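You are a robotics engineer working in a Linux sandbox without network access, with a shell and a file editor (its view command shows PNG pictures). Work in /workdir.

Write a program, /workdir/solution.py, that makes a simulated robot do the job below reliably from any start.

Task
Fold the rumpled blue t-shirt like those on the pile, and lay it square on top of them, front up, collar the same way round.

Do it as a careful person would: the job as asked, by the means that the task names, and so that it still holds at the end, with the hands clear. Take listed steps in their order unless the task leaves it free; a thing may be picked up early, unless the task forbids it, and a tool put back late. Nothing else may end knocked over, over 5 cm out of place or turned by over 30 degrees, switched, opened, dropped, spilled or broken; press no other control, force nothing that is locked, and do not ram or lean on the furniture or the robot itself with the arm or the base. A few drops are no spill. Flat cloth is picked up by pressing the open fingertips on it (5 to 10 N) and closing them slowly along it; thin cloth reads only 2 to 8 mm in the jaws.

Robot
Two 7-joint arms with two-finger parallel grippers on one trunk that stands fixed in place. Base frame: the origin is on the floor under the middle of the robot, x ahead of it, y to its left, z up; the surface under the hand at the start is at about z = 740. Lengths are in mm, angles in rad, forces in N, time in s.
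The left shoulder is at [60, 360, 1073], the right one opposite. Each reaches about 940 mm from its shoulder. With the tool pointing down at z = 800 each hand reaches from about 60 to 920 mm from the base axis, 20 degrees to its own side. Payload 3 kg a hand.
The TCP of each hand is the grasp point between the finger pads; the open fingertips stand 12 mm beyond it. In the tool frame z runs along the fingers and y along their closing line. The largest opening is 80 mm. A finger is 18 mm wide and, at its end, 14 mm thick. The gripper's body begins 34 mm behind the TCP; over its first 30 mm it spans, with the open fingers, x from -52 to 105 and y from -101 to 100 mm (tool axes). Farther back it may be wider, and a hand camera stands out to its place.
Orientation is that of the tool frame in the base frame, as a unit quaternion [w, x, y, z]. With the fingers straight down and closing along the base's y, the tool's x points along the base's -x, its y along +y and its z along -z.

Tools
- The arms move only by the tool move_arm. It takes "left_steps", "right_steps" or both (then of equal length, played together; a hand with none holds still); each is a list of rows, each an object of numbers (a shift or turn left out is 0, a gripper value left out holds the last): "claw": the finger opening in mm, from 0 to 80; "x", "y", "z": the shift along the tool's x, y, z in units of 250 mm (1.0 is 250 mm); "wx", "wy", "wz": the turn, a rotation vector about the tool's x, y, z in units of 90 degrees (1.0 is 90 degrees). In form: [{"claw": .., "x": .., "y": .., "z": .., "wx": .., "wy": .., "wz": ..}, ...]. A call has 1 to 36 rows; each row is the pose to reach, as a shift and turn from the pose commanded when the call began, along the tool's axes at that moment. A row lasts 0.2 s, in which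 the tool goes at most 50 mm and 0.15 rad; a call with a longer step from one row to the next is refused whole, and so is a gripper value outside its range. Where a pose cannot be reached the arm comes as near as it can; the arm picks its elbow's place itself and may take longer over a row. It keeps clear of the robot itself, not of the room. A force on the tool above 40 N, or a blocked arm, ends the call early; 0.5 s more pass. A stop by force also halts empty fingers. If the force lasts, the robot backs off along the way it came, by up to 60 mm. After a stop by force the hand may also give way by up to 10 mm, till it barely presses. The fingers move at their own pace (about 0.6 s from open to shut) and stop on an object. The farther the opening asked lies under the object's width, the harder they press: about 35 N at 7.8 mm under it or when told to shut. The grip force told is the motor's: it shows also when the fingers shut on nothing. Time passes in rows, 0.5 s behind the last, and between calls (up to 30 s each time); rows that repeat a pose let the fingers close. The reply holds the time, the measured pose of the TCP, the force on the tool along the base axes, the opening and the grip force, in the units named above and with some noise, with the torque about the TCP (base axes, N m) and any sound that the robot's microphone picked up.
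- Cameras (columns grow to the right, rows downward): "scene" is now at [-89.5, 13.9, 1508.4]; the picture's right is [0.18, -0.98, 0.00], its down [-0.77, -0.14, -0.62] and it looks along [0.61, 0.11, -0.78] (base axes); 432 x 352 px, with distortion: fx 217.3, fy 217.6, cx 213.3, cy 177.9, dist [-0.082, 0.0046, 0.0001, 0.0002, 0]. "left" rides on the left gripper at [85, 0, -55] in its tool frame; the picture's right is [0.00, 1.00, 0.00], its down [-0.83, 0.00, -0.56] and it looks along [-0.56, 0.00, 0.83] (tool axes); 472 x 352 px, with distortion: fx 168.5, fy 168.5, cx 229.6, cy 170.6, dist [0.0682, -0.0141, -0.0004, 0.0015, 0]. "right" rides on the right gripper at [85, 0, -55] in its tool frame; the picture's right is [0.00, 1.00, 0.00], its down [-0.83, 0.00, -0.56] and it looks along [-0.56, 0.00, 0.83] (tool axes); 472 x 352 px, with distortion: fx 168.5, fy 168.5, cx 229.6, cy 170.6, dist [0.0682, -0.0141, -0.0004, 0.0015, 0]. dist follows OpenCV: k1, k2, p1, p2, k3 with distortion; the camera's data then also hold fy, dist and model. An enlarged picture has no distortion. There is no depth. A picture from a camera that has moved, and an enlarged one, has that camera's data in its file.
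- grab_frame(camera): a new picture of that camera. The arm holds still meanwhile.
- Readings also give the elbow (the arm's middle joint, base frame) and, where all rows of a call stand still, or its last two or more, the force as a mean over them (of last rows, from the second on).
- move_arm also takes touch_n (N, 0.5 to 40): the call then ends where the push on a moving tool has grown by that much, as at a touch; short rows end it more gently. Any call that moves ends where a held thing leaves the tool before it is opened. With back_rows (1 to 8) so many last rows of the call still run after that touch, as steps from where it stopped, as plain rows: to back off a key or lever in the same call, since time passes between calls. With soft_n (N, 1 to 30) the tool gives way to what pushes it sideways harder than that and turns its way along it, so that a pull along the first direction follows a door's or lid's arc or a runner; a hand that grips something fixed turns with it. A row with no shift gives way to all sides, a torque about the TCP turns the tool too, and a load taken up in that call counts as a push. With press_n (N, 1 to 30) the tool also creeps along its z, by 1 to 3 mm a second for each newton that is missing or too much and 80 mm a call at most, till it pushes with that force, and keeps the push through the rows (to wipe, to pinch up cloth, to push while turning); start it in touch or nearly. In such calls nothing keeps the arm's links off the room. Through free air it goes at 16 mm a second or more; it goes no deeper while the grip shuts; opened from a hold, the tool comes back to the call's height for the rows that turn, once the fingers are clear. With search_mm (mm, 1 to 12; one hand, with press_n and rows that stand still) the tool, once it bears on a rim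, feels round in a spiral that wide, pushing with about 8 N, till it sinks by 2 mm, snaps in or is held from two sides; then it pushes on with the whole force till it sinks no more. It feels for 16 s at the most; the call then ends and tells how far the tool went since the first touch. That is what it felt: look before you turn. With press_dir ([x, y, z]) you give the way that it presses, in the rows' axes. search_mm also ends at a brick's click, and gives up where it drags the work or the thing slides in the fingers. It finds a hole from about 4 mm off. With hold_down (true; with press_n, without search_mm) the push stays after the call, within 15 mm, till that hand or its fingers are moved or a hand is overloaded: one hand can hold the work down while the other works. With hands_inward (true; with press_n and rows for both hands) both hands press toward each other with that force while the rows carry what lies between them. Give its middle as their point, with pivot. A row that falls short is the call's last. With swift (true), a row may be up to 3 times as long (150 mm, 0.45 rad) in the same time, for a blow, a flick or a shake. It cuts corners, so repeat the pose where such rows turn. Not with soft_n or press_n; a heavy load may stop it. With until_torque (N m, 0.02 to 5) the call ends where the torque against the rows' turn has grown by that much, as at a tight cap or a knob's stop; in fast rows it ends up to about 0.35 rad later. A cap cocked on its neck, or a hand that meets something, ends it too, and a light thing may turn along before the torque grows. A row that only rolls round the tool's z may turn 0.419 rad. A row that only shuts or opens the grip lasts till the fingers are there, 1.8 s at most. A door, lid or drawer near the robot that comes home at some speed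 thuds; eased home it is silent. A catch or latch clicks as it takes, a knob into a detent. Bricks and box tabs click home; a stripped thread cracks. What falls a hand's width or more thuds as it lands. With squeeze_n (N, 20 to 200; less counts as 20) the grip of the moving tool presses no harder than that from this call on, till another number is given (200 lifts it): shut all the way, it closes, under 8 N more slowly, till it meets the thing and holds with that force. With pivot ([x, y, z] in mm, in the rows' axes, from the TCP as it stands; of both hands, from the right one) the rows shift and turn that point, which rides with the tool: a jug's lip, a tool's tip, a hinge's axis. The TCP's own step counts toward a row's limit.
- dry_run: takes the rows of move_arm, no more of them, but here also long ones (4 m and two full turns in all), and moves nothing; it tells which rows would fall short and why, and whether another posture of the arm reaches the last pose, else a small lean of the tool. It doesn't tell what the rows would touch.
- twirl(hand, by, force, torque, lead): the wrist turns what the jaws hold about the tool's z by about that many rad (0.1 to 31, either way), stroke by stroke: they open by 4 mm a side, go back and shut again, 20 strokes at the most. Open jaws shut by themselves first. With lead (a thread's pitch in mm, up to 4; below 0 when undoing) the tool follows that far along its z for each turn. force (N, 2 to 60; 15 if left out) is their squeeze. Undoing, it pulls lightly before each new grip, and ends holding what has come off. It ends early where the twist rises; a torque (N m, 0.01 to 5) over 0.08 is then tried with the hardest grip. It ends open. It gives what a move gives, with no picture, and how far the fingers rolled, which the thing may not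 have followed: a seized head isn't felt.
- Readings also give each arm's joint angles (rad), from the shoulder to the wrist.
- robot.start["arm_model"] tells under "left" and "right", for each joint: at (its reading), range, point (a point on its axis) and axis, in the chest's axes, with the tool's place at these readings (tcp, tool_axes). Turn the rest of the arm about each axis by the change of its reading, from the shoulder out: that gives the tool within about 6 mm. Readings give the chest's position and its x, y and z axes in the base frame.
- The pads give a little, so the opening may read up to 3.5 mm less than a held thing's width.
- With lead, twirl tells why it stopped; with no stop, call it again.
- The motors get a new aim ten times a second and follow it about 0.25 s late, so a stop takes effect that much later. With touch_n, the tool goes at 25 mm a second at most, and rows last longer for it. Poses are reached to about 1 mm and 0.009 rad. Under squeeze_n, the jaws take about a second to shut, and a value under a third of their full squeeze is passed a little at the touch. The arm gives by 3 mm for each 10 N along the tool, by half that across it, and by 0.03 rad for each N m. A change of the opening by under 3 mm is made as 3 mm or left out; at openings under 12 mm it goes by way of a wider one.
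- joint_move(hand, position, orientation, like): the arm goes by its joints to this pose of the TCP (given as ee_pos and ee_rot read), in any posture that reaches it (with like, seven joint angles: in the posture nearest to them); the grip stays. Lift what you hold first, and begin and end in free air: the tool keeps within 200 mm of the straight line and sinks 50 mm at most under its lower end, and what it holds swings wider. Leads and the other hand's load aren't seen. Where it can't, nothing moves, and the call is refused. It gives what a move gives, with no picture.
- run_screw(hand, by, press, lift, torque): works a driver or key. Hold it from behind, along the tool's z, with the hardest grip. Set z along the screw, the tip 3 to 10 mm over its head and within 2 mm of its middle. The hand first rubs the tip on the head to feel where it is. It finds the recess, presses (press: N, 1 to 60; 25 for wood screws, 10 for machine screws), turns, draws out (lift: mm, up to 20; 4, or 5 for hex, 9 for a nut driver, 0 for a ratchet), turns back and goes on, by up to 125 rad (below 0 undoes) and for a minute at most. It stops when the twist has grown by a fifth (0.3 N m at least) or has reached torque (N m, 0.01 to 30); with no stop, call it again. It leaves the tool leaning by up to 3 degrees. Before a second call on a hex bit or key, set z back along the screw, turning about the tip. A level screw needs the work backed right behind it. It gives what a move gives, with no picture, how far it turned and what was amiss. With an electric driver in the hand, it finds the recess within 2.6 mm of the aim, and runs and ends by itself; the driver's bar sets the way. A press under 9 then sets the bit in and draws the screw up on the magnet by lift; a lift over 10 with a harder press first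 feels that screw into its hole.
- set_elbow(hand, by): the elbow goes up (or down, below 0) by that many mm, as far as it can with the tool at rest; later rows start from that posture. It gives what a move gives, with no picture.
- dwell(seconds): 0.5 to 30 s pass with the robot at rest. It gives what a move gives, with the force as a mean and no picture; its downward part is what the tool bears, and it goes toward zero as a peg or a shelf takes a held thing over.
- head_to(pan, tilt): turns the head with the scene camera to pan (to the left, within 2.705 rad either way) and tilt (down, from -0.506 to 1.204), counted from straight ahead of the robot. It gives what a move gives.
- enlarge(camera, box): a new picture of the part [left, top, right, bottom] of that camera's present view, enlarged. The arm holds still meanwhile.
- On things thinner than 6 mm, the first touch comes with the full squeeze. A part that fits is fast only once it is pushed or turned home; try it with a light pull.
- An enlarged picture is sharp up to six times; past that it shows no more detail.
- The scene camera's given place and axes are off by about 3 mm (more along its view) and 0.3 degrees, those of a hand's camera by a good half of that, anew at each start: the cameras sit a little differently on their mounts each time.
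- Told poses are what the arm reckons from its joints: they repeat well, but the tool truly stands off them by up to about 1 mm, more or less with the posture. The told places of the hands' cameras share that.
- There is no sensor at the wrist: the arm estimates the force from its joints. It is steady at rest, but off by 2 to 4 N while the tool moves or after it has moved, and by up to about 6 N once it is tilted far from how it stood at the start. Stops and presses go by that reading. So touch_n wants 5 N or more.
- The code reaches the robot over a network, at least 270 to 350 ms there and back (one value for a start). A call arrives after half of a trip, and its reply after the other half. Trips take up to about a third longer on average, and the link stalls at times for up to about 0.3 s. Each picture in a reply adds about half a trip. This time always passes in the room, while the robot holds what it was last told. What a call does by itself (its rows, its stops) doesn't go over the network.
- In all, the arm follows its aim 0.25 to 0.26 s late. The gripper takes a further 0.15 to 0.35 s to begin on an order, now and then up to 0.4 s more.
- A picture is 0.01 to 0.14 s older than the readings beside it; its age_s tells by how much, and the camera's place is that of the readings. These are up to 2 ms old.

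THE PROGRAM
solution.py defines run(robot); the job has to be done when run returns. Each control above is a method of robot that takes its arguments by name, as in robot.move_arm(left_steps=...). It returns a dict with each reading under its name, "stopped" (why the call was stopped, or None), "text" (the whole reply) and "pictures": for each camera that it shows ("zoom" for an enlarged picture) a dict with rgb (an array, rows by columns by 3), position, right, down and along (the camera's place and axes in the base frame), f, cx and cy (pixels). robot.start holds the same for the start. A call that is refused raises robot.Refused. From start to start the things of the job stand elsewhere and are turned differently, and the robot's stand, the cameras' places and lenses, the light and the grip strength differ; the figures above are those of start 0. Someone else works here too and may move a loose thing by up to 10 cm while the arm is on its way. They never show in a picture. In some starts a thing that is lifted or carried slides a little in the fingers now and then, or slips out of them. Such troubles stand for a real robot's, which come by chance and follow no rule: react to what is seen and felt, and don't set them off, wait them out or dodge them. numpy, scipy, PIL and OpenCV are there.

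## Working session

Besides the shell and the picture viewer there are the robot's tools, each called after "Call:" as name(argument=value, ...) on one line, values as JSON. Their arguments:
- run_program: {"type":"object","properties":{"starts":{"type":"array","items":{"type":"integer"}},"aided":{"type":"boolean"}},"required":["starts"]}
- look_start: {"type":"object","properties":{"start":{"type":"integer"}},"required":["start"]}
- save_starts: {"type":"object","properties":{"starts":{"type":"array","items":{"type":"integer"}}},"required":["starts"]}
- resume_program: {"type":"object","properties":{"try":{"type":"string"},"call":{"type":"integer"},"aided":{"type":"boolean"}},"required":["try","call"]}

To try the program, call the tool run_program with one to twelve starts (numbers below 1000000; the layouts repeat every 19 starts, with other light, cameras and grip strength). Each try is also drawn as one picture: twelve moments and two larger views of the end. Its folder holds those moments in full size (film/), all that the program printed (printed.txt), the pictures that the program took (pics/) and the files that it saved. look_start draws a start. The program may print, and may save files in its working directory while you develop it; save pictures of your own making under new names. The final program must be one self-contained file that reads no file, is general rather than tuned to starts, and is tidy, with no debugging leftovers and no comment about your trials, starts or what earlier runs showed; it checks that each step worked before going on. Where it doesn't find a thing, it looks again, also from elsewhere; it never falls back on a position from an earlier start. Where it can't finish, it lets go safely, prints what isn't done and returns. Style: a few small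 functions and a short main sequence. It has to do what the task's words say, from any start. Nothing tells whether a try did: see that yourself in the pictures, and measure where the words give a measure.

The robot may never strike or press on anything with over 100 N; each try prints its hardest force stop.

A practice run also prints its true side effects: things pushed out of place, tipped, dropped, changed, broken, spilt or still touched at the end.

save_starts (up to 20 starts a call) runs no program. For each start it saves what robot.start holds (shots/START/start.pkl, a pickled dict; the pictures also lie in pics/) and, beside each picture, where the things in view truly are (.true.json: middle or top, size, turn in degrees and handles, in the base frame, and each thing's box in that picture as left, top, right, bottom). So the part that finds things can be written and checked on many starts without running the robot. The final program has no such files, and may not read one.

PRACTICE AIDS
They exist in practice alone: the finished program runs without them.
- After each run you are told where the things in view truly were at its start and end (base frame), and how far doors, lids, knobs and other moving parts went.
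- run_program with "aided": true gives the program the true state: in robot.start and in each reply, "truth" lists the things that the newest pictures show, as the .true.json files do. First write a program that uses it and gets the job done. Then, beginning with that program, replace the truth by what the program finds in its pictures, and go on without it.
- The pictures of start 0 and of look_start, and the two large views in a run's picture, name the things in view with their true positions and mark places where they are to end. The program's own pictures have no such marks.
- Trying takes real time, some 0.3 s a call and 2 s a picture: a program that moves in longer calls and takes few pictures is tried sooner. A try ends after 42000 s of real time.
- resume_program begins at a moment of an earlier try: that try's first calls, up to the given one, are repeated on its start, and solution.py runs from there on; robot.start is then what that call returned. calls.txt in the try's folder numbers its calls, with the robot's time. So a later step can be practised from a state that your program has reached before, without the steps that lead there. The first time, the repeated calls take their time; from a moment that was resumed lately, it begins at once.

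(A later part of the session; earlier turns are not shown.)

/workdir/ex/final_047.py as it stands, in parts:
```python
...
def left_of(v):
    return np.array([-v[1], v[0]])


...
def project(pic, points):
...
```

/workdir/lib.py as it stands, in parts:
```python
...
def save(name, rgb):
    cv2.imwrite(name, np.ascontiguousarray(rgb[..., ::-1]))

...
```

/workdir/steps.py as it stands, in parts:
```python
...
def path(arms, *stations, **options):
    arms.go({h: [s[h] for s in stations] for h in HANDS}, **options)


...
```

```bash
cd /workdir; cat runs/047_start115/pics/119_right.json; ls runs/047_start115 runs/047_start115/film; cat > tmp/end47.py <<'E'
import sys, glob, json, numpy as np, cv2
sys.path.insert(0,'/workdir')
import importlib.util
spec=importlib.util.spec_from_file_location('sol','/workdir/ex/final_047.py'); S=importlib.util.module_from_spec(spec); spec.loader.exec_module(S)
from PIL import Image
run=sys.argv[1]
starts=[int(a) for a in sys.argv[2:]]
def load(p):
    j=json.load(open(p[:-4]+'.json'))
    d={k:(np.array(v) if isinstance(v,list) else v) for k,v in j.items()}
    d['rgb']=np.array(Image.open(p).convert('RGB'))
    return d
tiles=[]
for s in starts:
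    ps=sorted(glob.glob(f'/workdir/runs/{run}_start{s}/pics/*_right.png'))
    print(s,[p.split('/')[-1] for p in ps[-6:]])
E
python3 tmp/end47.py 047 115 114 123 128 127 116 117 118 120 125 129 131; cat runs/047_start115/calls.txt | tail -32 | cut -c1-150
```

```text
{"position": [452.9, -333.2, 1200.0], "right": [-0.0, 1.0, -0.001], "down": [0.9463, 0.0004, 0.3233], "along": [0.3233, -0.0009, -0.9463], "f": 168.5, "cx": 229.6, "cy": 170.6, "fy": 168.5, "dist": [0.0682, -0.0141, -0.0004, 0.0015, 0], "model": "radial", "age_s": 0.014}runs/047_start115:
calls.txt
film
film.png
pics
printed.txt
solution.py

runs/047_start115/film:
00_0s.png
01_15s.png
02_28s.png
03_45s.png
04_65s.png
05_77s.png
06_95s.png
07_108s.png
08_135s.png
09_163s.png
10_183s.png
11_213s.png
115 ['051_right.png', '067_right.png', '070_right.png', '073_right.png', '093_right.png', '119_right.png']
114 ['074_right.png', '085_right.png', '087_right.png', '091_right.png', '111_right.png', '137_right.png']
123 ['051_right.png', '067_right.png', '069_right.png', '073_right.png', '093_right.png', '119_right.png']
128 ['051_right.png', '067_right.png', '069_right.png', '073_right.png', '093_right.png', '120_right.png']
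127 ['073_right.png', '085_right.png', '087_right.png', '091_right.png', '110_right.png', '136_right.png']
116 ['051_right.png', '068_right.png', '070_right.png', '074_right.png', '093_right.png', '120_right.png']
117 ['052_right.png', '069_right.png', '072_right.png', '075_right.png', '095_right.png', '121_right.png']
118 ['052_right.png', '068_right.png', '070_right.png', '074_right.png', '094_right.png', '120_right.png']
120 ['051_right.png', '067_right.png', '069_right.png', '073_right.png', '093_right.png', '119_right.png']
125 ['051_right.png', '067_right.png', '069_right.png', '073_right.png', '093_right.png', '119_right.png']
129 ['053_right.png', '069_right.png', '071_right.png', '075_right.png', '095_right.png', '121_right.png']
131 ['052_right.png', '068_right.png', '071_right.png', '074_right.png', '094_right.png', '121_right.png']
62 129.9 s move_arm
63 135.1 s move_arm
64 140.5 s move_arm
65 141.9 s move_arm
66 143.7 s move_arm
67 145.6 s move_arm
68 147.0 s move_arm
69 149.4 s move_arm
70 152.8 s move_arm
71 154.0 s move_arm
72 154.3 s grab_frame
73 157.7 s move_arm
74 159.9 s move_arm
75 162.5 s move_arm
76 164.8 s move_arm
77 167.4 s move_arm
78 169.8 s move_arm
79 171.8 s move_arm
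80 173.9 s move_arm
81 175.9 s move_arm
82 178.1 s move_arm
83 180.7 s move_arm
84 182.8 s move_arm
85 184.9 s move_arm
86 186.9 s move_arm
87 188.9 s move_arm
88 192.2 s move_arm
89 199.4 s move_arm
90 202.0 s move_arm
91 209.0 s move_arm
92 212.4 s move_arm
93 212.7 s grab_frame
```

```bash
cd /workdir; cat > tmp/end47.py <<'E'
import sys, glob, json, numpy as np, cv2
import importlib.util
spec=importlib.util.spec_from_file_location('sol','/workdir/ex/final_047.py'); S=importlib.util.module_from_spec(spec); spec.loader.exec_module(S)
from PIL import Image
run=sys.argv[1]; out=sys.argv[2]
starts=[int(a) for a in sys.argv[3:]]
PC={1:(474,-334),14:(474,-334),0:(524,-384),9:(474,-384),6:(474,-384),13:(524,-484),2:(574,-384),3:(474,-484),11:(474,-484),17:(474,-484),4:(474,-434),15:(524,-434)}
def load(p):
    j=json.load(open(p[:-4]+'.json'))
    d={k:(np.array(v) if isinstance(v,list) else v) for k,v in j.items()}
    d['rgb']=np.array(Image.open(p).convert('RGB'))
    return d
K=1.2
def rect(pic,c,h):
    a=np.arange(250,-250,-1/K); b=np.arange(200,-200,-1/K)
    A,B=np.meshgrid(a,b,indexing='ij')
    P=np.dstack([c[0]+A,c[1]+B,np.full(A.shape,740.+h)])
    u,v=S.project(pic,P)
    return cv2.remap(pic['rgb'],u.astype(np.float32),v.astype(np.float32),cv2.INTER_CUBIC)
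tiles=[]
for s in starts:
    ps=sorted(glob.glob(f'/workdir/runs/{run}_start{s}/pics/*_right.png'))
    pic=load(ps[-1]); c=np.array(PC[s%19],float)
    im=rect(pic,c,45).copy()
    th=np.radians(1); v=np.array([np.cos(th),np.sin(th)]); u=S.left_of(v)
    for m,col in ((0,(255,255,0)),(15,(255,0,0))):
        pts=[i*(186+m)*v+j*(143+m)*u for i,j in ((1,1),(1,-1),(-1,-1),(-1,1))]
        pts=np.array([[(200-p[1])*K,(250-p[0])*K] for p in pts]).round().astype(np.int32)
        for i in range(4):
            p,q=pts[i],pts[(i+1)%4]
            for t in np.linspace(0,1,40):
                cv2.circle(im,tuple(int(x) for x in p+(q-p)*t),1,col,-1)
    cv2.putText(im,str(s),(5,22),0,0.8,(255,255,255),2)
    tiles.append(im)
n=3
while len(tiles)%n: tiles.append(np.zeros_like(tiles[0]))
Image.fromarray(np.vstack([np.hstack(tiles[i:i+n]) for i in range(0,len(tiles),n)])).save(out)
E
python3 tmp/end47.py 047 tmp/e47a.png 115 114 123 128 127 116; python3 tmp/end47.py 047 tmp/e47b.png 117 118 120 125 129 131
```

```text
(no output)
```

View /workdir/tmp/e47a.png

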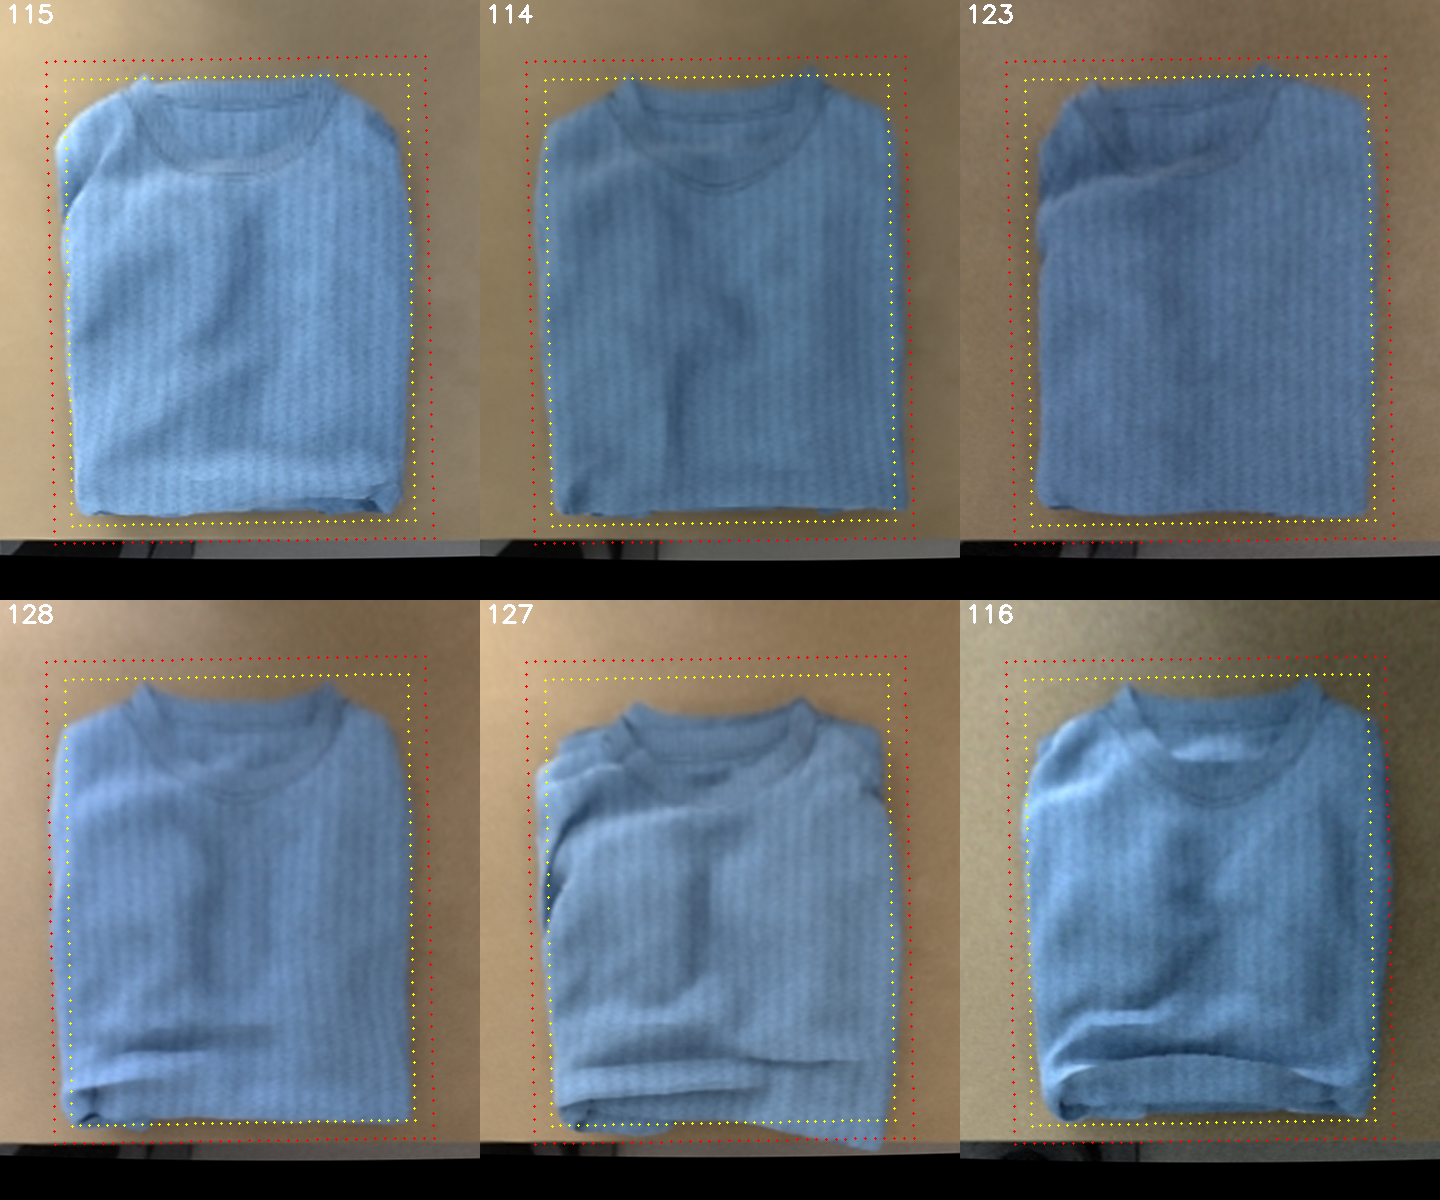

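View /workdir/tmp/e47b.png

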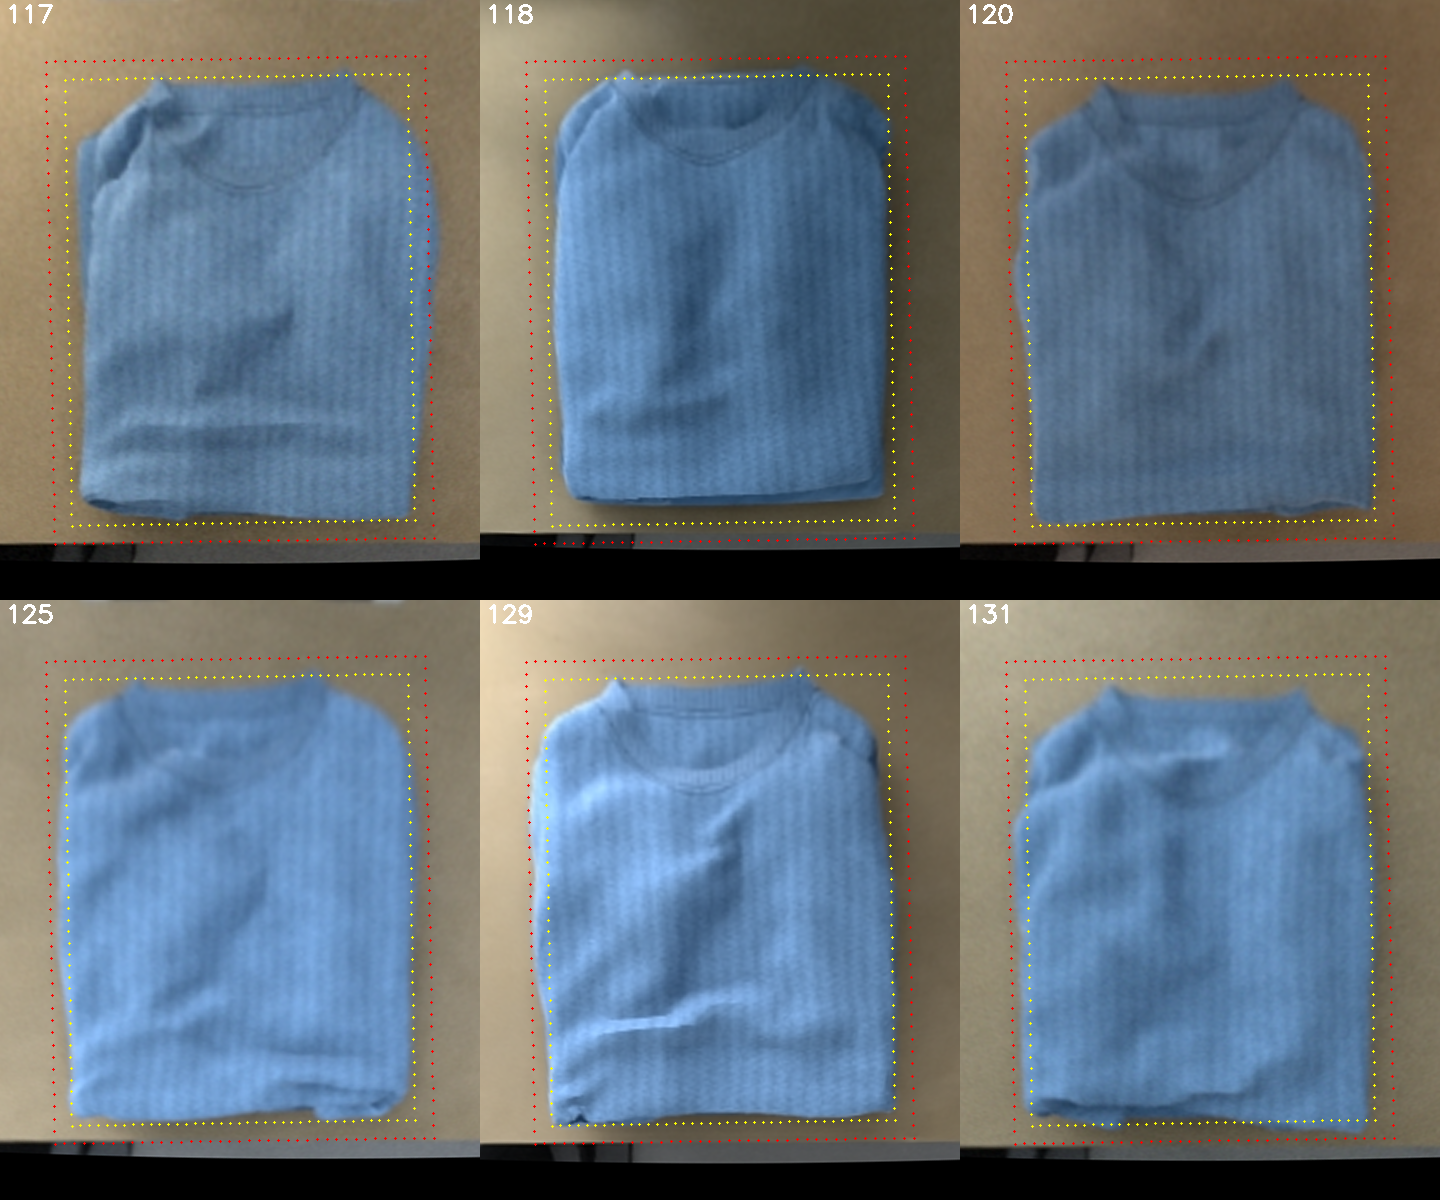

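View /workdir/runs/047_start116/film.png

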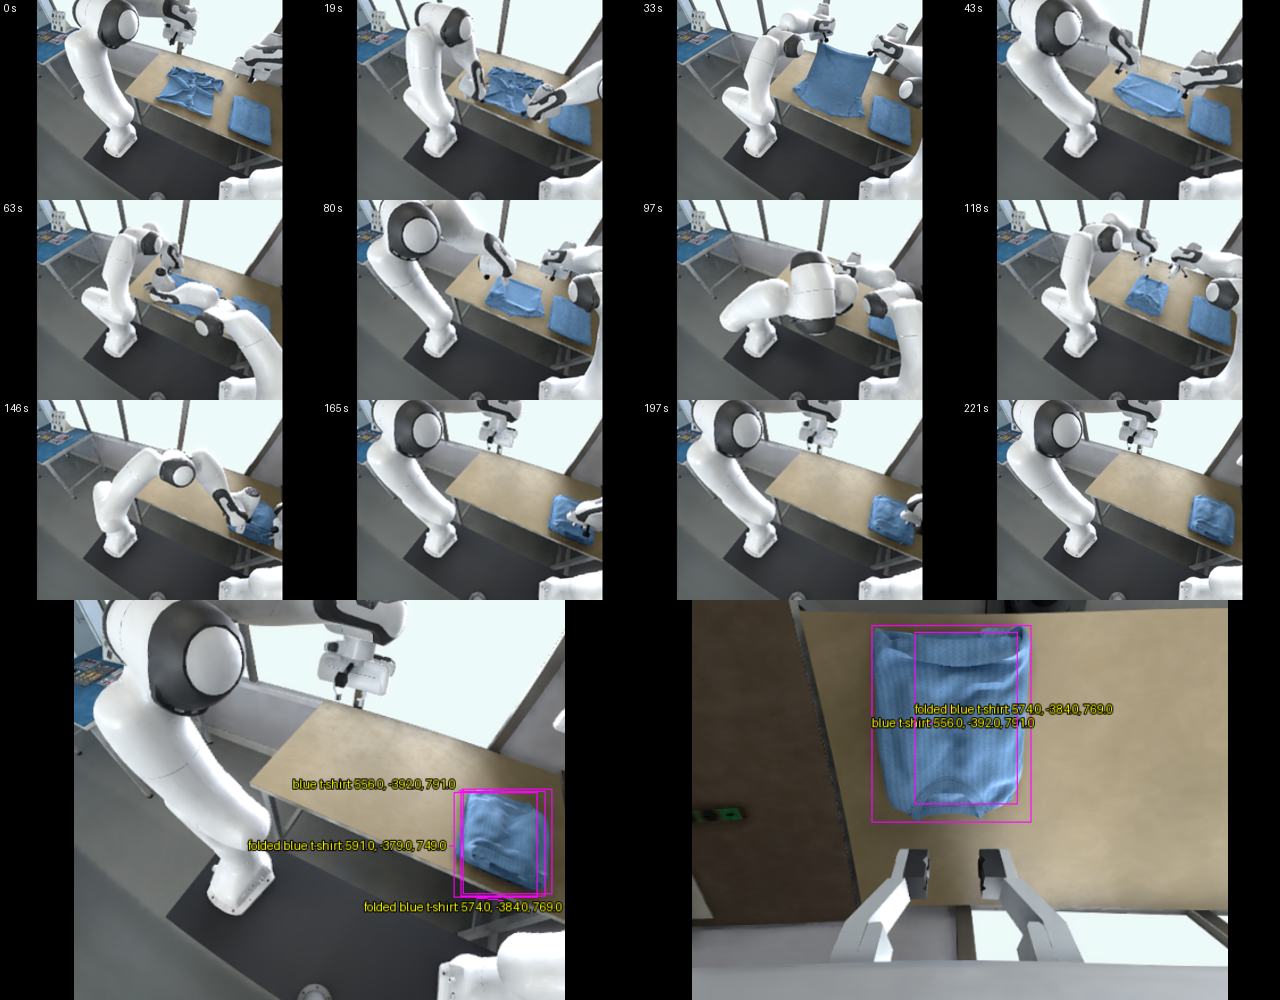

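View /workdir/runs/047_start127/film.png

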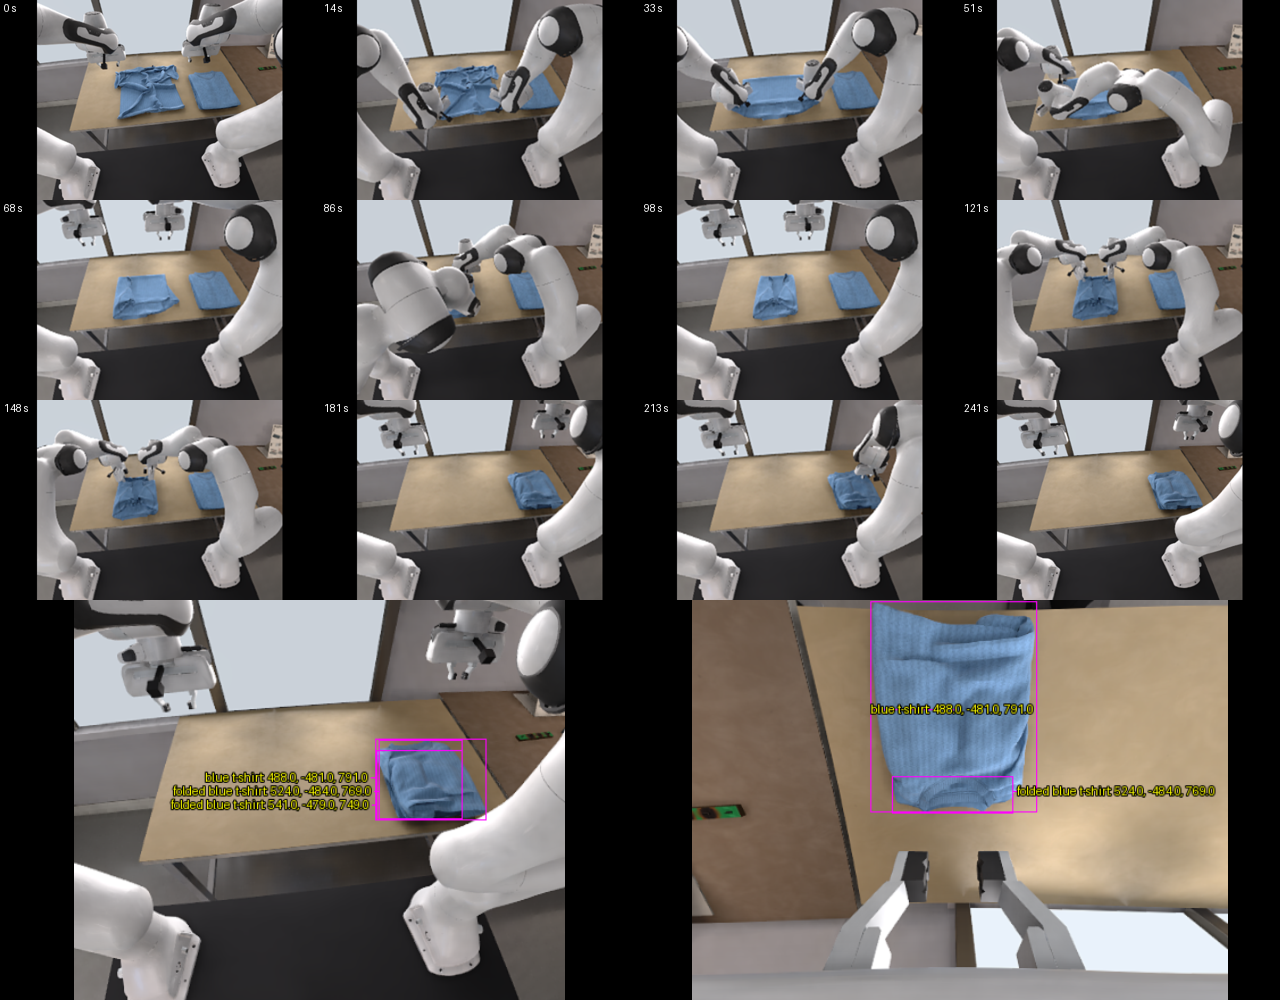

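```bash
cd /workdir; cat mk.sh fin.py; cat dev.py; cat sum.py; cat relief.py; diff main.py solution.py; ls ex | tail -20
```

```text
#!/bin/bash
cd /workdir; cat main.py var.py $1 dev.py > solution.py; python3 -m py_compile solution.py
import re
out=[]
for l in open('/workdir/main.py').read().split('\n'):
    if l.rstrip().endswith('#D'): continue
    out.append(l.replace('#R ',''))
open('/workdir/solution.py','w').write('\n'.join(out))


# ---------------------------------------------------------------- dev hooks
import time as _time, pickle as _pickle, traceback as _tb
_T0 = _time.time(); _N = [0]
def log(*a):
    with open("log.txt", "a") as f:
        print(*[np.round(x, 1).tolist() if isinstance(x, (np.ndarray, float, np.floating)) else x for x in a], file=f)

class Spy:
    def __init__(s, r): s.r = r; s.start = r.start; s.Refused = r.Refused; s.clock = r.start.get("clock", 0)
    def __getattr__(s, name):
        def call(**kw):
            out = getattr(s.r, name)(**kw); _N[0] += 1
            if "left_ee_pos" in out:
                s.clock = out["clock"]
                extra = out["text"].split("head pan, tilt")[-1].split("\n", 1)[1:] 
                log(f"#{_N[0]} {name} t={out['clock']:.1f}/{_time.time()-_T0:.0f}", *[f"{h[0]}{np.round(out[h+'_ee_pos']).astype(int).tolist()} F{out[h+'_wrist_force'][2]} o{out[h+'_opening']} q{np.round(out[h+'_joint angles'],1).tolist()}".replace(", ",",") for h in HANDS], *[e.replace("\n", " | ")[:300] for e in extra])
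            if out.get("pictures") and out.get("truth"):
                t = out["truth"]; t = t if isinstance(t, list) else t["things"]
                for x in t:
                    if x["name"] == "blue t-shirt":
                        d = str({k: v for k, v in x.items() if k not in ("name", "box")}).replace(".0", "").replace("'", "")
                        if d != s.__dict__.get("d"): log("   truth", d)
                        s.__dict__["d"] = d
            return out
        return call

def snap(arms, name, x0=230, x1=900, y0=-250, y1=500, h1=0):
    if not hasattr(arms, "scene0"): arms.scene0 = arms.picture("scene")
    u, v = project(arms.scene0, np.array([[x, y, z] for x in (x0, x1) for y in (y0, y1) for z in (TABLE, TABLE + h1)], float))
    p = arms.robot.enlarge(camera="scene", box=[int(max(u.min(), 0)), int(max(v.min(), 0)), int(min(u.max(), 432)), int(min(v.max(), 352))])["pictures"]["zoom"]
    _N[0] += 0
    cv2.imwrite(f"s{_N[0]:03d}_{name}.png", p["rgb"][..., ::-1].copy())
    return p

def draw(name, view, mask=None, marks=(), lines=()):
    o = view.copy()
    if mask is not None:
        cs, _ = cv2.findContours(mask.astype(np.uint8), cv2.RETR_LIST, cv2.CHAIN_APPROX_NONE); cv2.drawContours(o, cs, -1, (255, 0, 0), 1)
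    px = lambda p: (int(round((p[1] - GRID[0, 0, 1]) / CELL)), int(round((p[0] - GRID[0, 0, 0]) / CELL)))
    for p in marks: cv2.circle(o, px(p), 2, (255, 255, 0), -1)
    for a, b in lines: cv2.line(o, px(a), px(b), (0, 255, 0), 1)
    cv2.imwrite(f"v{_N[0]:03d}_{name}.png", np.ascontiguousarray(o[::-1, ::-1, ::-1]))

def zoom(arms, name, box=(130, 150, 330, 300)):
    ims = [arms.robot.enlarge(camera=h, box=list(box))["pictures"]["zoom"]["rgb"][..., ::-1] for h in HANDS]
    cv2.imwrite(f"z{_N[0]:03d}_{name}.png", np.hstack(ims))

def relief(arms, pile, name="relief"):
    """Pictures for an offline height map."""
    pics = []
    for dx, dy in ((-30, 110), (60, 0), (-30, -110), (-110, 0)):
        arms.go({"right": view_pose(pile.middle + [dx, dy], 480)}, rest=1)
        p, r = arms.now("right")
        cam = dict(position=p + r @ [85, 0, -55], right=r[:, 1], down=r @ [-0.83, 0, -0.56], along=r @ [-0.56, 0, 0.83], f=168.5, cx=232, cy=174)
        u, v = project(cam, np.array([[*(pile.middle + [a, b]), 800] for a in (-235, 235) for b in (-190, 190)]))
        pics.append(arms.robot.r.enlarge(camera="right", box=[int(max(u.min(), 0)), int(max(v.min(), 0)), int(min(u.max(), 472)), int(min(v.max(), 352))])["pictures"]["zoom"])
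    _pickle.dump((pile.middle, [dict(p) for p in pics]), open(name + ".pkl", "wb"))

def start_no(robot):
    return STARTS.get((round(float(robot.start["pictures"]["scene"]["f"]), 1), round(robot.start["left_ee_pos"][0])), -1)

_run = run
def run(robot):
    try:
        _run(Spy(robot))
    except Exception as e:
        log(_tb.format_exc()); print("EXC", repr(e)[:200])
STARTS = {(228.1, 511): 3, (229.0, 455): 39, (253.9, 463): 8, (205.6, 610): 5, (208.2, 528): 17, (212.1, 609): 62, (245.9, 485): 79, (248.3, 556): 77, (224.4, 513): 9, (254.7, 544): 89, (220.1, 611): 2, (215.9, 670): 70, (227.5, 613): 81, (229.5, 515): 11, (231.9, 628): 13, (237.3, 487): 6, (237.6, 457): 14, (219.1, 474): 19, (254.5, 641): 60, (225.4, 558): 24, (218.6, 542): 51, (217.7, 602): 41, (248.8, 595): 7, (217.3, 499): 0, (250.2, 495): 22, (240.7, 593): 20, (209.0, 462): 10, (228.7, 501): 18, (246.5, 512): 15, (215.3, 566): 43, (206.5, 601): 32, (247.5, 453): 58, (209.5, 639): 12, (250.2, 593): 16, (234.6, 554): 4, (243.0, 429): 1}
import sys,glob,re,os
for r in sorted(glob.glob(f'/workdir/runs/{sys.argv[1]}*'),key=lambda r:int(r.split('start')[1])):
    L=open(r+'/log.txt').read().split('\n'); out=[r.split('start')[1]+':']; on=False; necks=[]
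    for i,l in enumerate(L):
        l=l.replace('np.float64','')
        if l.startswith('variant'): out.append(re.sub(r"[{}' ]","",l[8:]))
        if l.startswith('package'): out.append('P '+re.sub(r'\.\d','',l[8:]).replace(', ',','))
        if l.startswith('length'):
            on=True; out.append('o'+'/'.join(re.findall(r' o([\d.]+)',[x for x in L[:i] if x.startswith('#')][-1]))); out.append(l[l.index('skew'):].replace(', ',','))
        if on and 'truth' in l and 'neck' in l:
            n=re.search(r'neck: (\[[^]]*\])',l).group(1).replace(' ','')
            if n not in necks: necks.append(n)
            last=l
        if l.startswith(('MISSED','REFUSED')) or 'stopped' in l or 'Failed:' in l: out.append('!!'+(l[l.index('stopped'):] if 'stopped' in l else l)[:90])
        if l.startswith('done'): out.append(l)
    if necks: out.append('\n     necks '+''.join(necks)+' sleeves '+''.join(re.findall(r'\[[^][]*\]',last[last.index('own_c'):])[2:4]).replace(' ','')+' '+re.search(r'top_z: \d+',last).group(0))
    print(*out)
import sys,glob,pickle,os,re,numpy as np,cv2
sys.path.insert(0,'/workdir')
from scipy import ndimage
from main import project
def heights(f):
    mid,pics=pickle.load(open(f,'rb'))
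    X,Y=np.meshgrid(mid[0]+np.arange(230,-230,-1.5),mid[1]+np.arange(190,-190,-1.5),indexing='ij')
    zs=np.arange(736,860,1.5); cost=[]; cols=[]
    G=[]
    for p in pics:
        g=p['rgb'].astype(np.float32).mean(-1); g=np.log(g+10); G.append(cv2.GaussianBlur(g,(0,0),0.7)-cv2.GaussianBlur(g,(0,0),6))
    for z in zs:
        P=np.dstack([X,Y,np.full(X.shape,z)]); W=[]
        for p,g in zip(pics,G):
            u,v=project(p,P); W.append(cv2.remap(g,u.astype(np.float32),v.astype(np.float32),cv2.INTER_LINEAR))
        W=np.array(W); n=np.sqrt(np.array([cv2.GaussianBlur(w*w,(0,0),3) for w in W])+1e-5); W=W/n
        cost.append(cv2.GaussianBlur(W.var(0).astype(np.float32),(0,0),2.2))
    C=np.array(cost)
    # semi-global smoothing
    S=np.zeros_like(C)
    for ax in (1,2):
        for rev in (False,True):
            A=np.moveaxis(C,ax,0); A=A[::-1] if rev else A; L=np.empty_like(A); L[0]=A[0]
            for i in range(1,len(A)):
                q=L[i-1]; m=q.min(0); t=np.minimum(q,m+1.2)
                t[1:]=np.minimum(t[1:],q[:-1]+.04); t[:-1]=np.minimum(t[:-1],q[1:]+.04); L[i]=A[i]+t-m
            L=L[::-1] if rev else L; S+=np.moveaxis(L,0,ax)
    H=ndimage.median_filter(zs[S.argmin(0)],5)
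    cs=[]
    for p in pics:
        u,v=project(p,np.dstack([X,Y,H])); cs.append(cv2.remap(p['rgb'],u.astype(np.float32),v.astype(np.float32),cv2.INTER_LINEAR))
    return mid,X,Y,H,np.median(cs,0).astype(np.uint8)
def one(f):
    run=os.path.dirname(f); mid,X,Y,H,rgb=heights(f)
    c=np.round((mid+[4,2]-[24,16])/50)*50+[24,16]   # true pile centre
    t=(rgb[...,2].astype(float)-rgb[...,0])/(rgb[...,2].astype(float)+rgb[...,0]+20); lo,hi=np.percentile(t,[5,80]); blue=t>(lo+hi)/2
    M=ndimage.binary_opening(blue&(H>783),iterations=2); lab,_=ndimage.label(M); M=ndimage.binary_fill_holes(lab==lab[lab.shape[0]//2,lab.shape[1]//2])
    I=ndimage.binary_erosion(M,iterations=10); Hs=ndimage.gaussian_filter(H,2); gx,gy=np.gradient(Hs,1.5); sl=np.degrees(np.arctan(np.hypot(gx,gy)))
    x,y=X[M]-c[0],Y[M]-c[1]
    txt='%s far%+.0f near%+.0f L%+.0f R%+.0f | h %.0f sd %.1f max %.0f steep %.0f%%'%(os.path.basename(run)[4:].replace('start',''),x.max()-186,-x.min()-186,y.max()-143,-y.min()-143,H[I].mean()-779,H[I].std(),np.percentile(H[I],99.5)-779,100*(sl[I]>30).mean())
    xs=(-165,-120,-60,0,60,110,140); prof=lambda k:' '.join('%3.0f'%(k*y[abs(x-a)<5]).max() if (abs(x-a)<5).any() else '  -' for a in xs)
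    txt+=' | L '+prof(1)+' | R '+prof(-1)
    hm=cv2.applyColorMap(np.clip((H-770)*255/70,0,255).astype(np.uint8),cv2.COLORMAP_TURBO); im=rgb[...,::-1].copy()
    for o in (hm,im):
        px=lambda x,y:(int((mid[1]+190-y)/1.5),int((mid[0]+230-x)/1.5)); cv2.rectangle(o,px(c[0]+186,c[1]+143),px(c[0]-186,c[1]-143),(255,255,255),1)
    im=np.hstack([im,hm]); cv2.putText(im,txt.split(' ')[0]+' '+os.path.basename(f)[6:-4],(4,14),0,0.5,(0,255,255),1)
    return txt,im
if __name__=='__main__':
    fs=sorted(glob.glob(f'/workdir/runs/{sys.argv[1]}*/relief{os.environ.get("R","")}*.pkl'),key=lambda r:([int(x) for x in re.findall(r'\d+',r)],r))
    from multiprocessing import Pool
    res=Pool(4).map(one,fs); cols=int(sys.argv[2]); ims=[r[1] for r in res]
    for r in res: print(r[0])
    while len(ims)%cols: ims.append(np.zeros_like(ims[0]))
    o=np.vstack([np.hstack(ims[i:i+cols]) for i in range(0,len(ims),cols)]); sc=float(sys.argv[3]) if len(sys.argv)>3 else 1
    cv2.imwrite('/workdir/tmp/relief.png',cv2.resize(o,None,fx=sc,fy=sc,interpolation=cv2.INTER_AREA))
274d273
<                 log("overview", turn, self.centre, self.pile.middle, self.pile.length, self.pile.width, self.edge)  #D
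286d284
<             self.view = np.where((GRID[..., 1] > self.centre[1])[..., None], *views); self.mask = mask  #D
292d289
<                 log("RECENTRE", self.centre, centre)  #D
300,303c297
<             view = from_above(self.arms.picture("right"), height)  #D
<             draw("pile", view, blue_and_wood(view)[0])  #D
<             found = patch_at(blue_and_wood(view)[0], self.pile.middle)  #D
<             #R found = patch_at(blue_and_wood(from_above(self.arms.picture("right"), height))[0], self.pile.middle)
---
>             found = patch_at(blue_and_wood(from_above(self.arms.picture("right"), height))[0], self.pile.middle)
316d309
<             log("wrong", h, (near & inside & wood).sum() * 4, (near & outside & blue).sum() * 4)  #D
375d367
<         log("MISSED hooked")  #D
394d385
<     draw("start", scene.view, scene.mask, corners.values())  #D
397d387
<     log("hem", np.linalg.norm(corners["left"] - corners["right"]), heading(v))  #D
416d405
<     log("edge", edge, "neck", neck - edge, "lane", lane)  #D
432d420
<     log(side, "length", np.ptp(shirt @ v), "v", heading(v), "neck", collar(shirt, v), "ends", np.array([(ends[h] - collar(shirt, v)) @ left_of(v) for h in HANDS]), "out", np.array([((shirt - collar(shirt, v)) @ left_of(v) * k).max() for k in (1, -1)]))  #D
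440,441d427
<     log("cuff", np.linalg.norm(cuff - sleeve))  #D
<     draw("side", scene.view, scene.mask, [g[0] for g in grips.values()] + [sleeve], [(line - 400 * v, line + 400 * v)])  #D
456d441
<     if V.get("miss") and not extra: raise Missed("test")  #D
485d469
<     snap(arms, "hover", far[0] - 100, far[0] + 60, far[1] - 200, far[1] + 200, 400)  #D
499d482
<     draw("package", scene.view, scene.mask, ends.values()); b = Box(shirt); log("package", b.length, b.width, np.linalg.norm(ends["left"] - ends["right"]), "edges", [[round(s * (s * (shirt - collar(shirt, v)) @ left_of(v))[abs((shirt - collar(shirt, v)) @ v - a) < 4].max()) for a in (70, 130, 200, 270, 330)] for s in (1, -1)])  #D
501d483
<     log("pile", scene.pile.middle, heading(scene.pile.v), scene.pile.length, scene.pile.width)  #D
515d496
<     log("length", length, "skew", -skew, "far", far - pile.middle)  #D
525d505
<     log("done", d, whole.length, whole.width)  #D
555,556d534
<     snap(arms, "done", pile.middle[0] - 220, pile.middle[0] + 220, pile.middle[1] - 180, pile.middle[1] + 180, 60)  #D
<     relief(arms, pile, "relief_b")  #D
566d543
<             log("MISSED", miss)  #D
587d563
<     variant(robot)  #D
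601d576
<         log(_tb.format_exc())  #D
e27.py
e28.py
e3.py
e30.py
e31.py
e32.py
e33t.py
e34.py
e35.py
e4.py
e5.py
e6.py
fake.py
final_047.py
main_013.py
main_029.py
main_036.py
main_v22.py
q1.py
q2.py
```

```bash
cd /workdir; cat var.py; ls -lt ex | head -30; for f in ex/e30.py ex/e31.py ex/e32.py ex/e34.py ex/e35.py; do echo "== $f"; cat $f | cut -c1-220; done
```

```text
V = {}
def variant(robot):
    log("variant", V)
total 240
-rw-r--r-- 1 agent agent 27363 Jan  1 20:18 final_047.py
-rw-r--r-- 1 agent agent  2474 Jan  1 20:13 e35.py
-rw-r--r-- 1 agent agent  1431 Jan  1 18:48 e34.py
-rw-r--r-- 1 agent agent 28129 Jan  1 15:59 main_036.py
-rw-r--r-- 1 agent agent  3769 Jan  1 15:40 cur.py
-rw-r--r-- 1 agent agent  3689 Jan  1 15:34 e33t.py
-rw-r--r-- 1 agent agent  1040 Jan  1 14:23 e32.py
-rw-r--r-- 1 agent agent  3155 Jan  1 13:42 e31.py
-rw-r--r-- 1 agent agent   993 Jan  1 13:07 e30.py
-rw-r--r-- 1 agent agent   282 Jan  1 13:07 fake.py
-rw-r--r-- 1 agent agent 24230 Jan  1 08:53 main_029.py
-rw-r--r-- 1 agent agent 19871 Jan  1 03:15 main_v22.py
-rw-r--r-- 1 agent agent  1106 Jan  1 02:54 e28.py
-rw-r--r-- 1 agent agent  1032 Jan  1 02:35 e27.py
-rw-r--r-- 1 agent agent   709 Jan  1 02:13 e26.py
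-rw-r--r-- 1 agent agent 17838 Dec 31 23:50 main_013.py
-rw-r--r-- 1 agent agent  4259 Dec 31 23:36 e25.py
-rw-r--r-- 1 agent agent  3630 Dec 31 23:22 e24.py
-rw-r--r-- 1 agent agent  4058 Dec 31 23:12 e23.py
-rw-r--r-- 1 agent agent  3291 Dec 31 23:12 e23b.py
-rw-r--r-- 1 agent agent  2955 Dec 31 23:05 e22.py
-rw-r--r-- 1 agent agent  2188 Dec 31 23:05 e22b.py
-rw-r--r-- 1 agent agent   767 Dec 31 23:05 common.py
-rw-r--r-- 1 agent agent  4575 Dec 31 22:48 e21.py
-rw-r--r-- 1 agent agent  1845 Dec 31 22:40 e20.py
-rw-r--r-- 1 agent agent  4003 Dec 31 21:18 e6.py
-rw-r--r-- 1 agent agent  1383 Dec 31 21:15 q2.py
-rw-r--r-- 1 agent agent   356 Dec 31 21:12 q1.py
-rw-r--r-- 1 agent agent  3986 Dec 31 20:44 e5.py
== ex/e30.py

def fake(robot, pile, centre, size=(370, 306)):
    arms = Arms(robot); scene = Scene(arms)
    scene.pile = Box(np.array([[pile[0] + a * size[0] / 2, pile[1] + b * size[1] / 2] for a in (-1, 1) for b in (-1, 1)]))
    scene.centre = np.array(centre, float)
    return arms, scene

_play = Arms.play
def play(self, tracks, claws=(None,) * ROWS, **options):
    if len(next(iter(tracks.values()))) > 12 and self.holds("left"):
        rows = {h + "_steps": self.rows(h, t, claws) for h, t in tracks.items()}
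        log("DRY", self.robot.r.dry_run(**rows)["text"][:1500])
        for h, t in tracks.items(): log(h, np.array([p for p, r in t]))
        try: _play(self, tracks, claws, **options)
        finally: log("TEXT", self.state["text"]); snap(self, "stuck", 200, 900, -450, 300, 500)
    else:
        _play(self, tracks, claws, **options)
Arms.play = play

def run(robot):
    arms, scene = fake(robot, (530, -490), (508, 70))
    scene.survey()
    fold_side(arms, scene, 0, "right")
== ex/e31.py

def fake(robot, pile, centre, size=(370, 306)):
    arms = Arms(robot); scene = Scene(arms)
    scene.pile = Box(np.array([[pile[0] + a * size[0] / 2, pile[1] + b * size[1] / 2] for a in (-1, 1) for b in (-1, 1)]))
    scene.centre = np.array(centre, float)
    return arms, scene

def run(robot):
    arms = Arms(robot); v = np.array([1.0, 0])
    for nx, lane in ((275, 150), (345, 60), (400, 100)):
        arms.go({h: view_pose(np.array([nx + 170, lane + SIDE[h] * 200])) for h in HANDS}, rest=1)
        for h in HANDS: arms.relax(h)
        for side in HANDS:
            s, other = SIDE[side], HANDS[side == "left"]; out = s * left_of(v); neck = np.array([nx, lane], float); line = neck + 141 * out
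            for o, a in ((300, 112), (342, 145)):
                sleeve = neck + o * out + a * v
                cuff = first_along(sleeve - 14 * unit(out - 0.7 * v), -out - 0.4 * v, lambda p: strain(other, *spot(other, p, 3, s * 50, (-24, -20))) < 12 or np.linalg.norm(p - sleeve) > 65, "x")
                grips = {side: (neck + 228 * out + 353 * v, 0, (-24, 40)), other: (cuff, s * 50, (-24, -20))}
                res = []
                def ok(st):
                    t = robot.r.dry_run(**{h + "_steps": arms.rows(h, [x[h] for x in st], [None] * 36) for h in HANDS})["text"]
                    return "other arm" not in t, t
                for lean in (0, 0.15, 0.25):
                  def sp(h, p, z, yaw, pit, up=0):
                      k = min(lean * z, 25) * (h == other)
                      return spot(h, p, z + up * (h == other), yaw, (pit[0] - k, pit[1] - k))
                  def swung(angle, up):
                        station = {}
                        for h, (p, yaw, pitches) in grips.items():
                            radius, part = (p - line) @ out, angle / np.pi
                            place = p - out * (radius - (radius - (35 if h == side else 16) * part) * np.cos(angle)) - 3 * part * v
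                            station[h] = sp(h, place, 3 + min(0.8 * radius, 120) * np.sin(angle) + 18 * part, yaw * np.cos(angle), pitches, up)
                        return station
                  aside = {side: spot(side, grips[side][0], 150, 0), other: spot(other, np.array([sleeve[0], line[1] - s * 200]), 200, s * 50, (-24, -20))}
                  m = []
                  for kind in ("hover", "down", "swing"):
                    for up in (90, 60, 30, 0, -30, -60):
                        hv = lambda z, up: {h: sp(h, p, z, yaw, pit, up) for h, (p, yaw, pit) in grips.items()}
                        pre = [aside, {side: spot(side, grips[side][0], 200, 0), other: sp(other, cuff, 60, s * 50, (-24, -20))}]
                        st = [aside, hv(110, up)] if kind == "hover" else pre + [hv(3, up)] if kind == "down" else pre + [swung(x, up * np.sin(x)) for x in np.linspace(0, np.pi, 17)]
                        good, t = ok(st)
                        if good: break
                    m.append((up if good else None, "" if "fall short" not in t else t[:80]))
                  res.append((lean, m))
                log("CASE", nx, lane, side, o, str(res).replace("'", "").replace(", )", ")"))
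== ex/e32.py

def fake(robot, pile, centre, size=(370, 306)):
    arms = Arms(robot); scene = Scene(arms)
    scene.pile = Box(np.array([[pile[0] + a * size[0] / 2, pile[1] + b * size[1] / 2] for a in (-1, 1) for b in (-1, 1)]))
    scene.centre = np.array(centre, float)
    return arms, scene

def pinch(arms, scene, grips, opening, thick):
    above = [{h: kind(h, p, z, yaw) for h, (p, yaw, kind) in grips.items()} for z in (110, 50, thick + 3)]
    arms.go(above[0], claw=opening, rest=1)
    arms.go(*above[1:], step=25)
    def tell():
        for h in HANDS: log(h, "y axis z %.1f deg" % np.degrees(np.arcsin(arms.now(h)[1][2, 1])), "x axis z %.1f" % np.degrees(np.arcsin(arms.now(h)[1][2, 0])), arms.state[h + "_wrist_force"], arms.state[h + "_moment"])
        zoom(arms, "p", (150, 190, 310, 310))
    arms.claw(HANDS, [opening] * 9 + [0, 0], press_n=9); tell()
    lift_off(arms); tell()
    raise Failed("end")

def run(robot):
    arms, scene = fake(robot, (480, -342), (460, 140))
    scene.survey()
    fold_side(arms, scene, 0, "left")
== ex/e34.py

def run(robot):
    arms = Arms(robot)
    arms.check_hold = lambda *a: None
    global snap
    snap = lambda *a: None
    v = np.array([np.cos(0.017), np.sin(0.017)])
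    for half, mid, twist in ((108, (469, -485), 0), (100, (469, -435), 0), (100, (469, -435), 1), (100, (469, -335), 1), (108, (469, -385), -1), (108, (569, -385), 1), (104, (519, -485), 1), (104, (469, -485), -1)):
        lane = max(mid[1] + 480, 70)
        arms.go({h: view_pose(np.array([mid[0] - 20, lane + SIDE[h] * 200])) for h in HANDS}, claw=24)
        for h in HANDS:
            arms.state = robot.joint_move(hand=h, position=list(arms.state[h + "_ee_pos"]), orientation=list(arms.state[h + "_ee_rot"]), like=np.add(EASY_POSTURE, np.array([-0.55, 0, 0.55, 0, 0, 0, 0]) * twist).tolist())
        held = partial(packet_held, half); mid = np.array(mid, float); grip = np.array([mid[0] + 150, lane]); length = 335; hang = PILE + length + 20
        log("CASE", half, mid, twist)
        try:
            arms.go(held(grip, 120, v, -10))
            lift_packet(arms, held, grip, v, length)
            far, near = mid + 174 * v, mid - 133 * v
            far = first_along(far, SHOULDER["left"][:2] - far, lambda p: strain("left", *held(p, hang, v)["left"]) < 16, "x")
            lay_down(arms, held, far, near, v, hang)
        except Failed as e: log("FAILED", e)
        arms.go({"left": view_pose(np.array([450, 250])), "right": view_pose(mid)})
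== ex/e35.py

def run(robot):
    global TABLE, ducked
    arms = Arms(robot)
    v = np.array([1.0, 0.0])
    for gain in (0.0, 0.1, 0.15):
      def ducked(hand, p, height, yaw):
        lean = np.clip(gain * (height - 25), 0, 22)
        return spot(hand, p, height, yaw, (-24 - lean, -20 - lean))
      for side, neck, reach in (("right", (290, 145), 300), ("right", (330, 55), 305), ("right", (330, 65), 330), ("right", (380, 100), 330), ("right", (280, 50), 330), ("left", (290, 150), 335), ("left", (380, 100), 335
        neck = np.array(neck, float); s, other = SIDE[side], HANDS[side == "left"]; out = s * left_of(v); line = neck + 141 * out
        arms.go({h: view_pose(neck + [160, SIDE[h] * 200], 430) for h in HANDS})
        for h in HANDS: arms.relax(h)
        sleeve = neck + 100 * v + reach * out; cuff = sleeve - 14 * unit(out - 0.7 * v)
        grips = {side: (neck + 362 * v + 235 * out, 0, spot), other: (cuff, s * 50, ducked)}
        def swung(angle, up=0):
            station = {}
            for h, (p, yaw, kind) in grips.items():
                radius, part = (p - line) @ out, angle / np.pi
                place = p - out * (radius - (radius - (35 if h == side else 16) * part) * np.cos(angle)) - 3 * part * v
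                P, R = kind(h, place, 3 + min(0.8 * radius, 120) * np.sin(angle) + 18 * part, heading(v) + yaw * np.cos(angle))
                station[h] = P + [0, 0, up * (h == other)], R
            return station
        qs = []
        def note(): q = arms.state[other + "_joint angles"]; qs.append("%.1f/%.2f" % (q[4], q[5]))
        try:
            arms.go({side: spot(side, grips[side][0], 150, 0), other: spot(other, np.array([sleeve[0], line[1] - s * 200]), 200, s * 50, (-24, -20))}); note()
            arms.go({side: spot(side, grips[side][0], 110, 0), other: spot(other, cuff, 110, s * 50, (-24, -20))}); note()
            for up in (0, 20, 40, 60):
                sts = [swung(a, up * np.sin(a)) for a in np.linspace(0, np.pi, 25)]
                t = robot.r.dry_run(**{h + "_steps": arms.rows(h, [st[h] for st in sts], [None] * 36) for h in HANDS})["text"]
                qs.append("ok" if t.startswith("every") else "[" + t[t.find("(row"):][:45] + "]")
        except Failed as e: qs.append("FAILED %s" % e)
        log("CASE", gain, side, neck, reach, *qs)
        try: arms.go({h: pose(h, at((arms.now(h)[0][0], neck[1] + SIDE[h] * 200), 200), 0) for h in HANDS})
        except Failed as e: log("CASE exit failed")
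```

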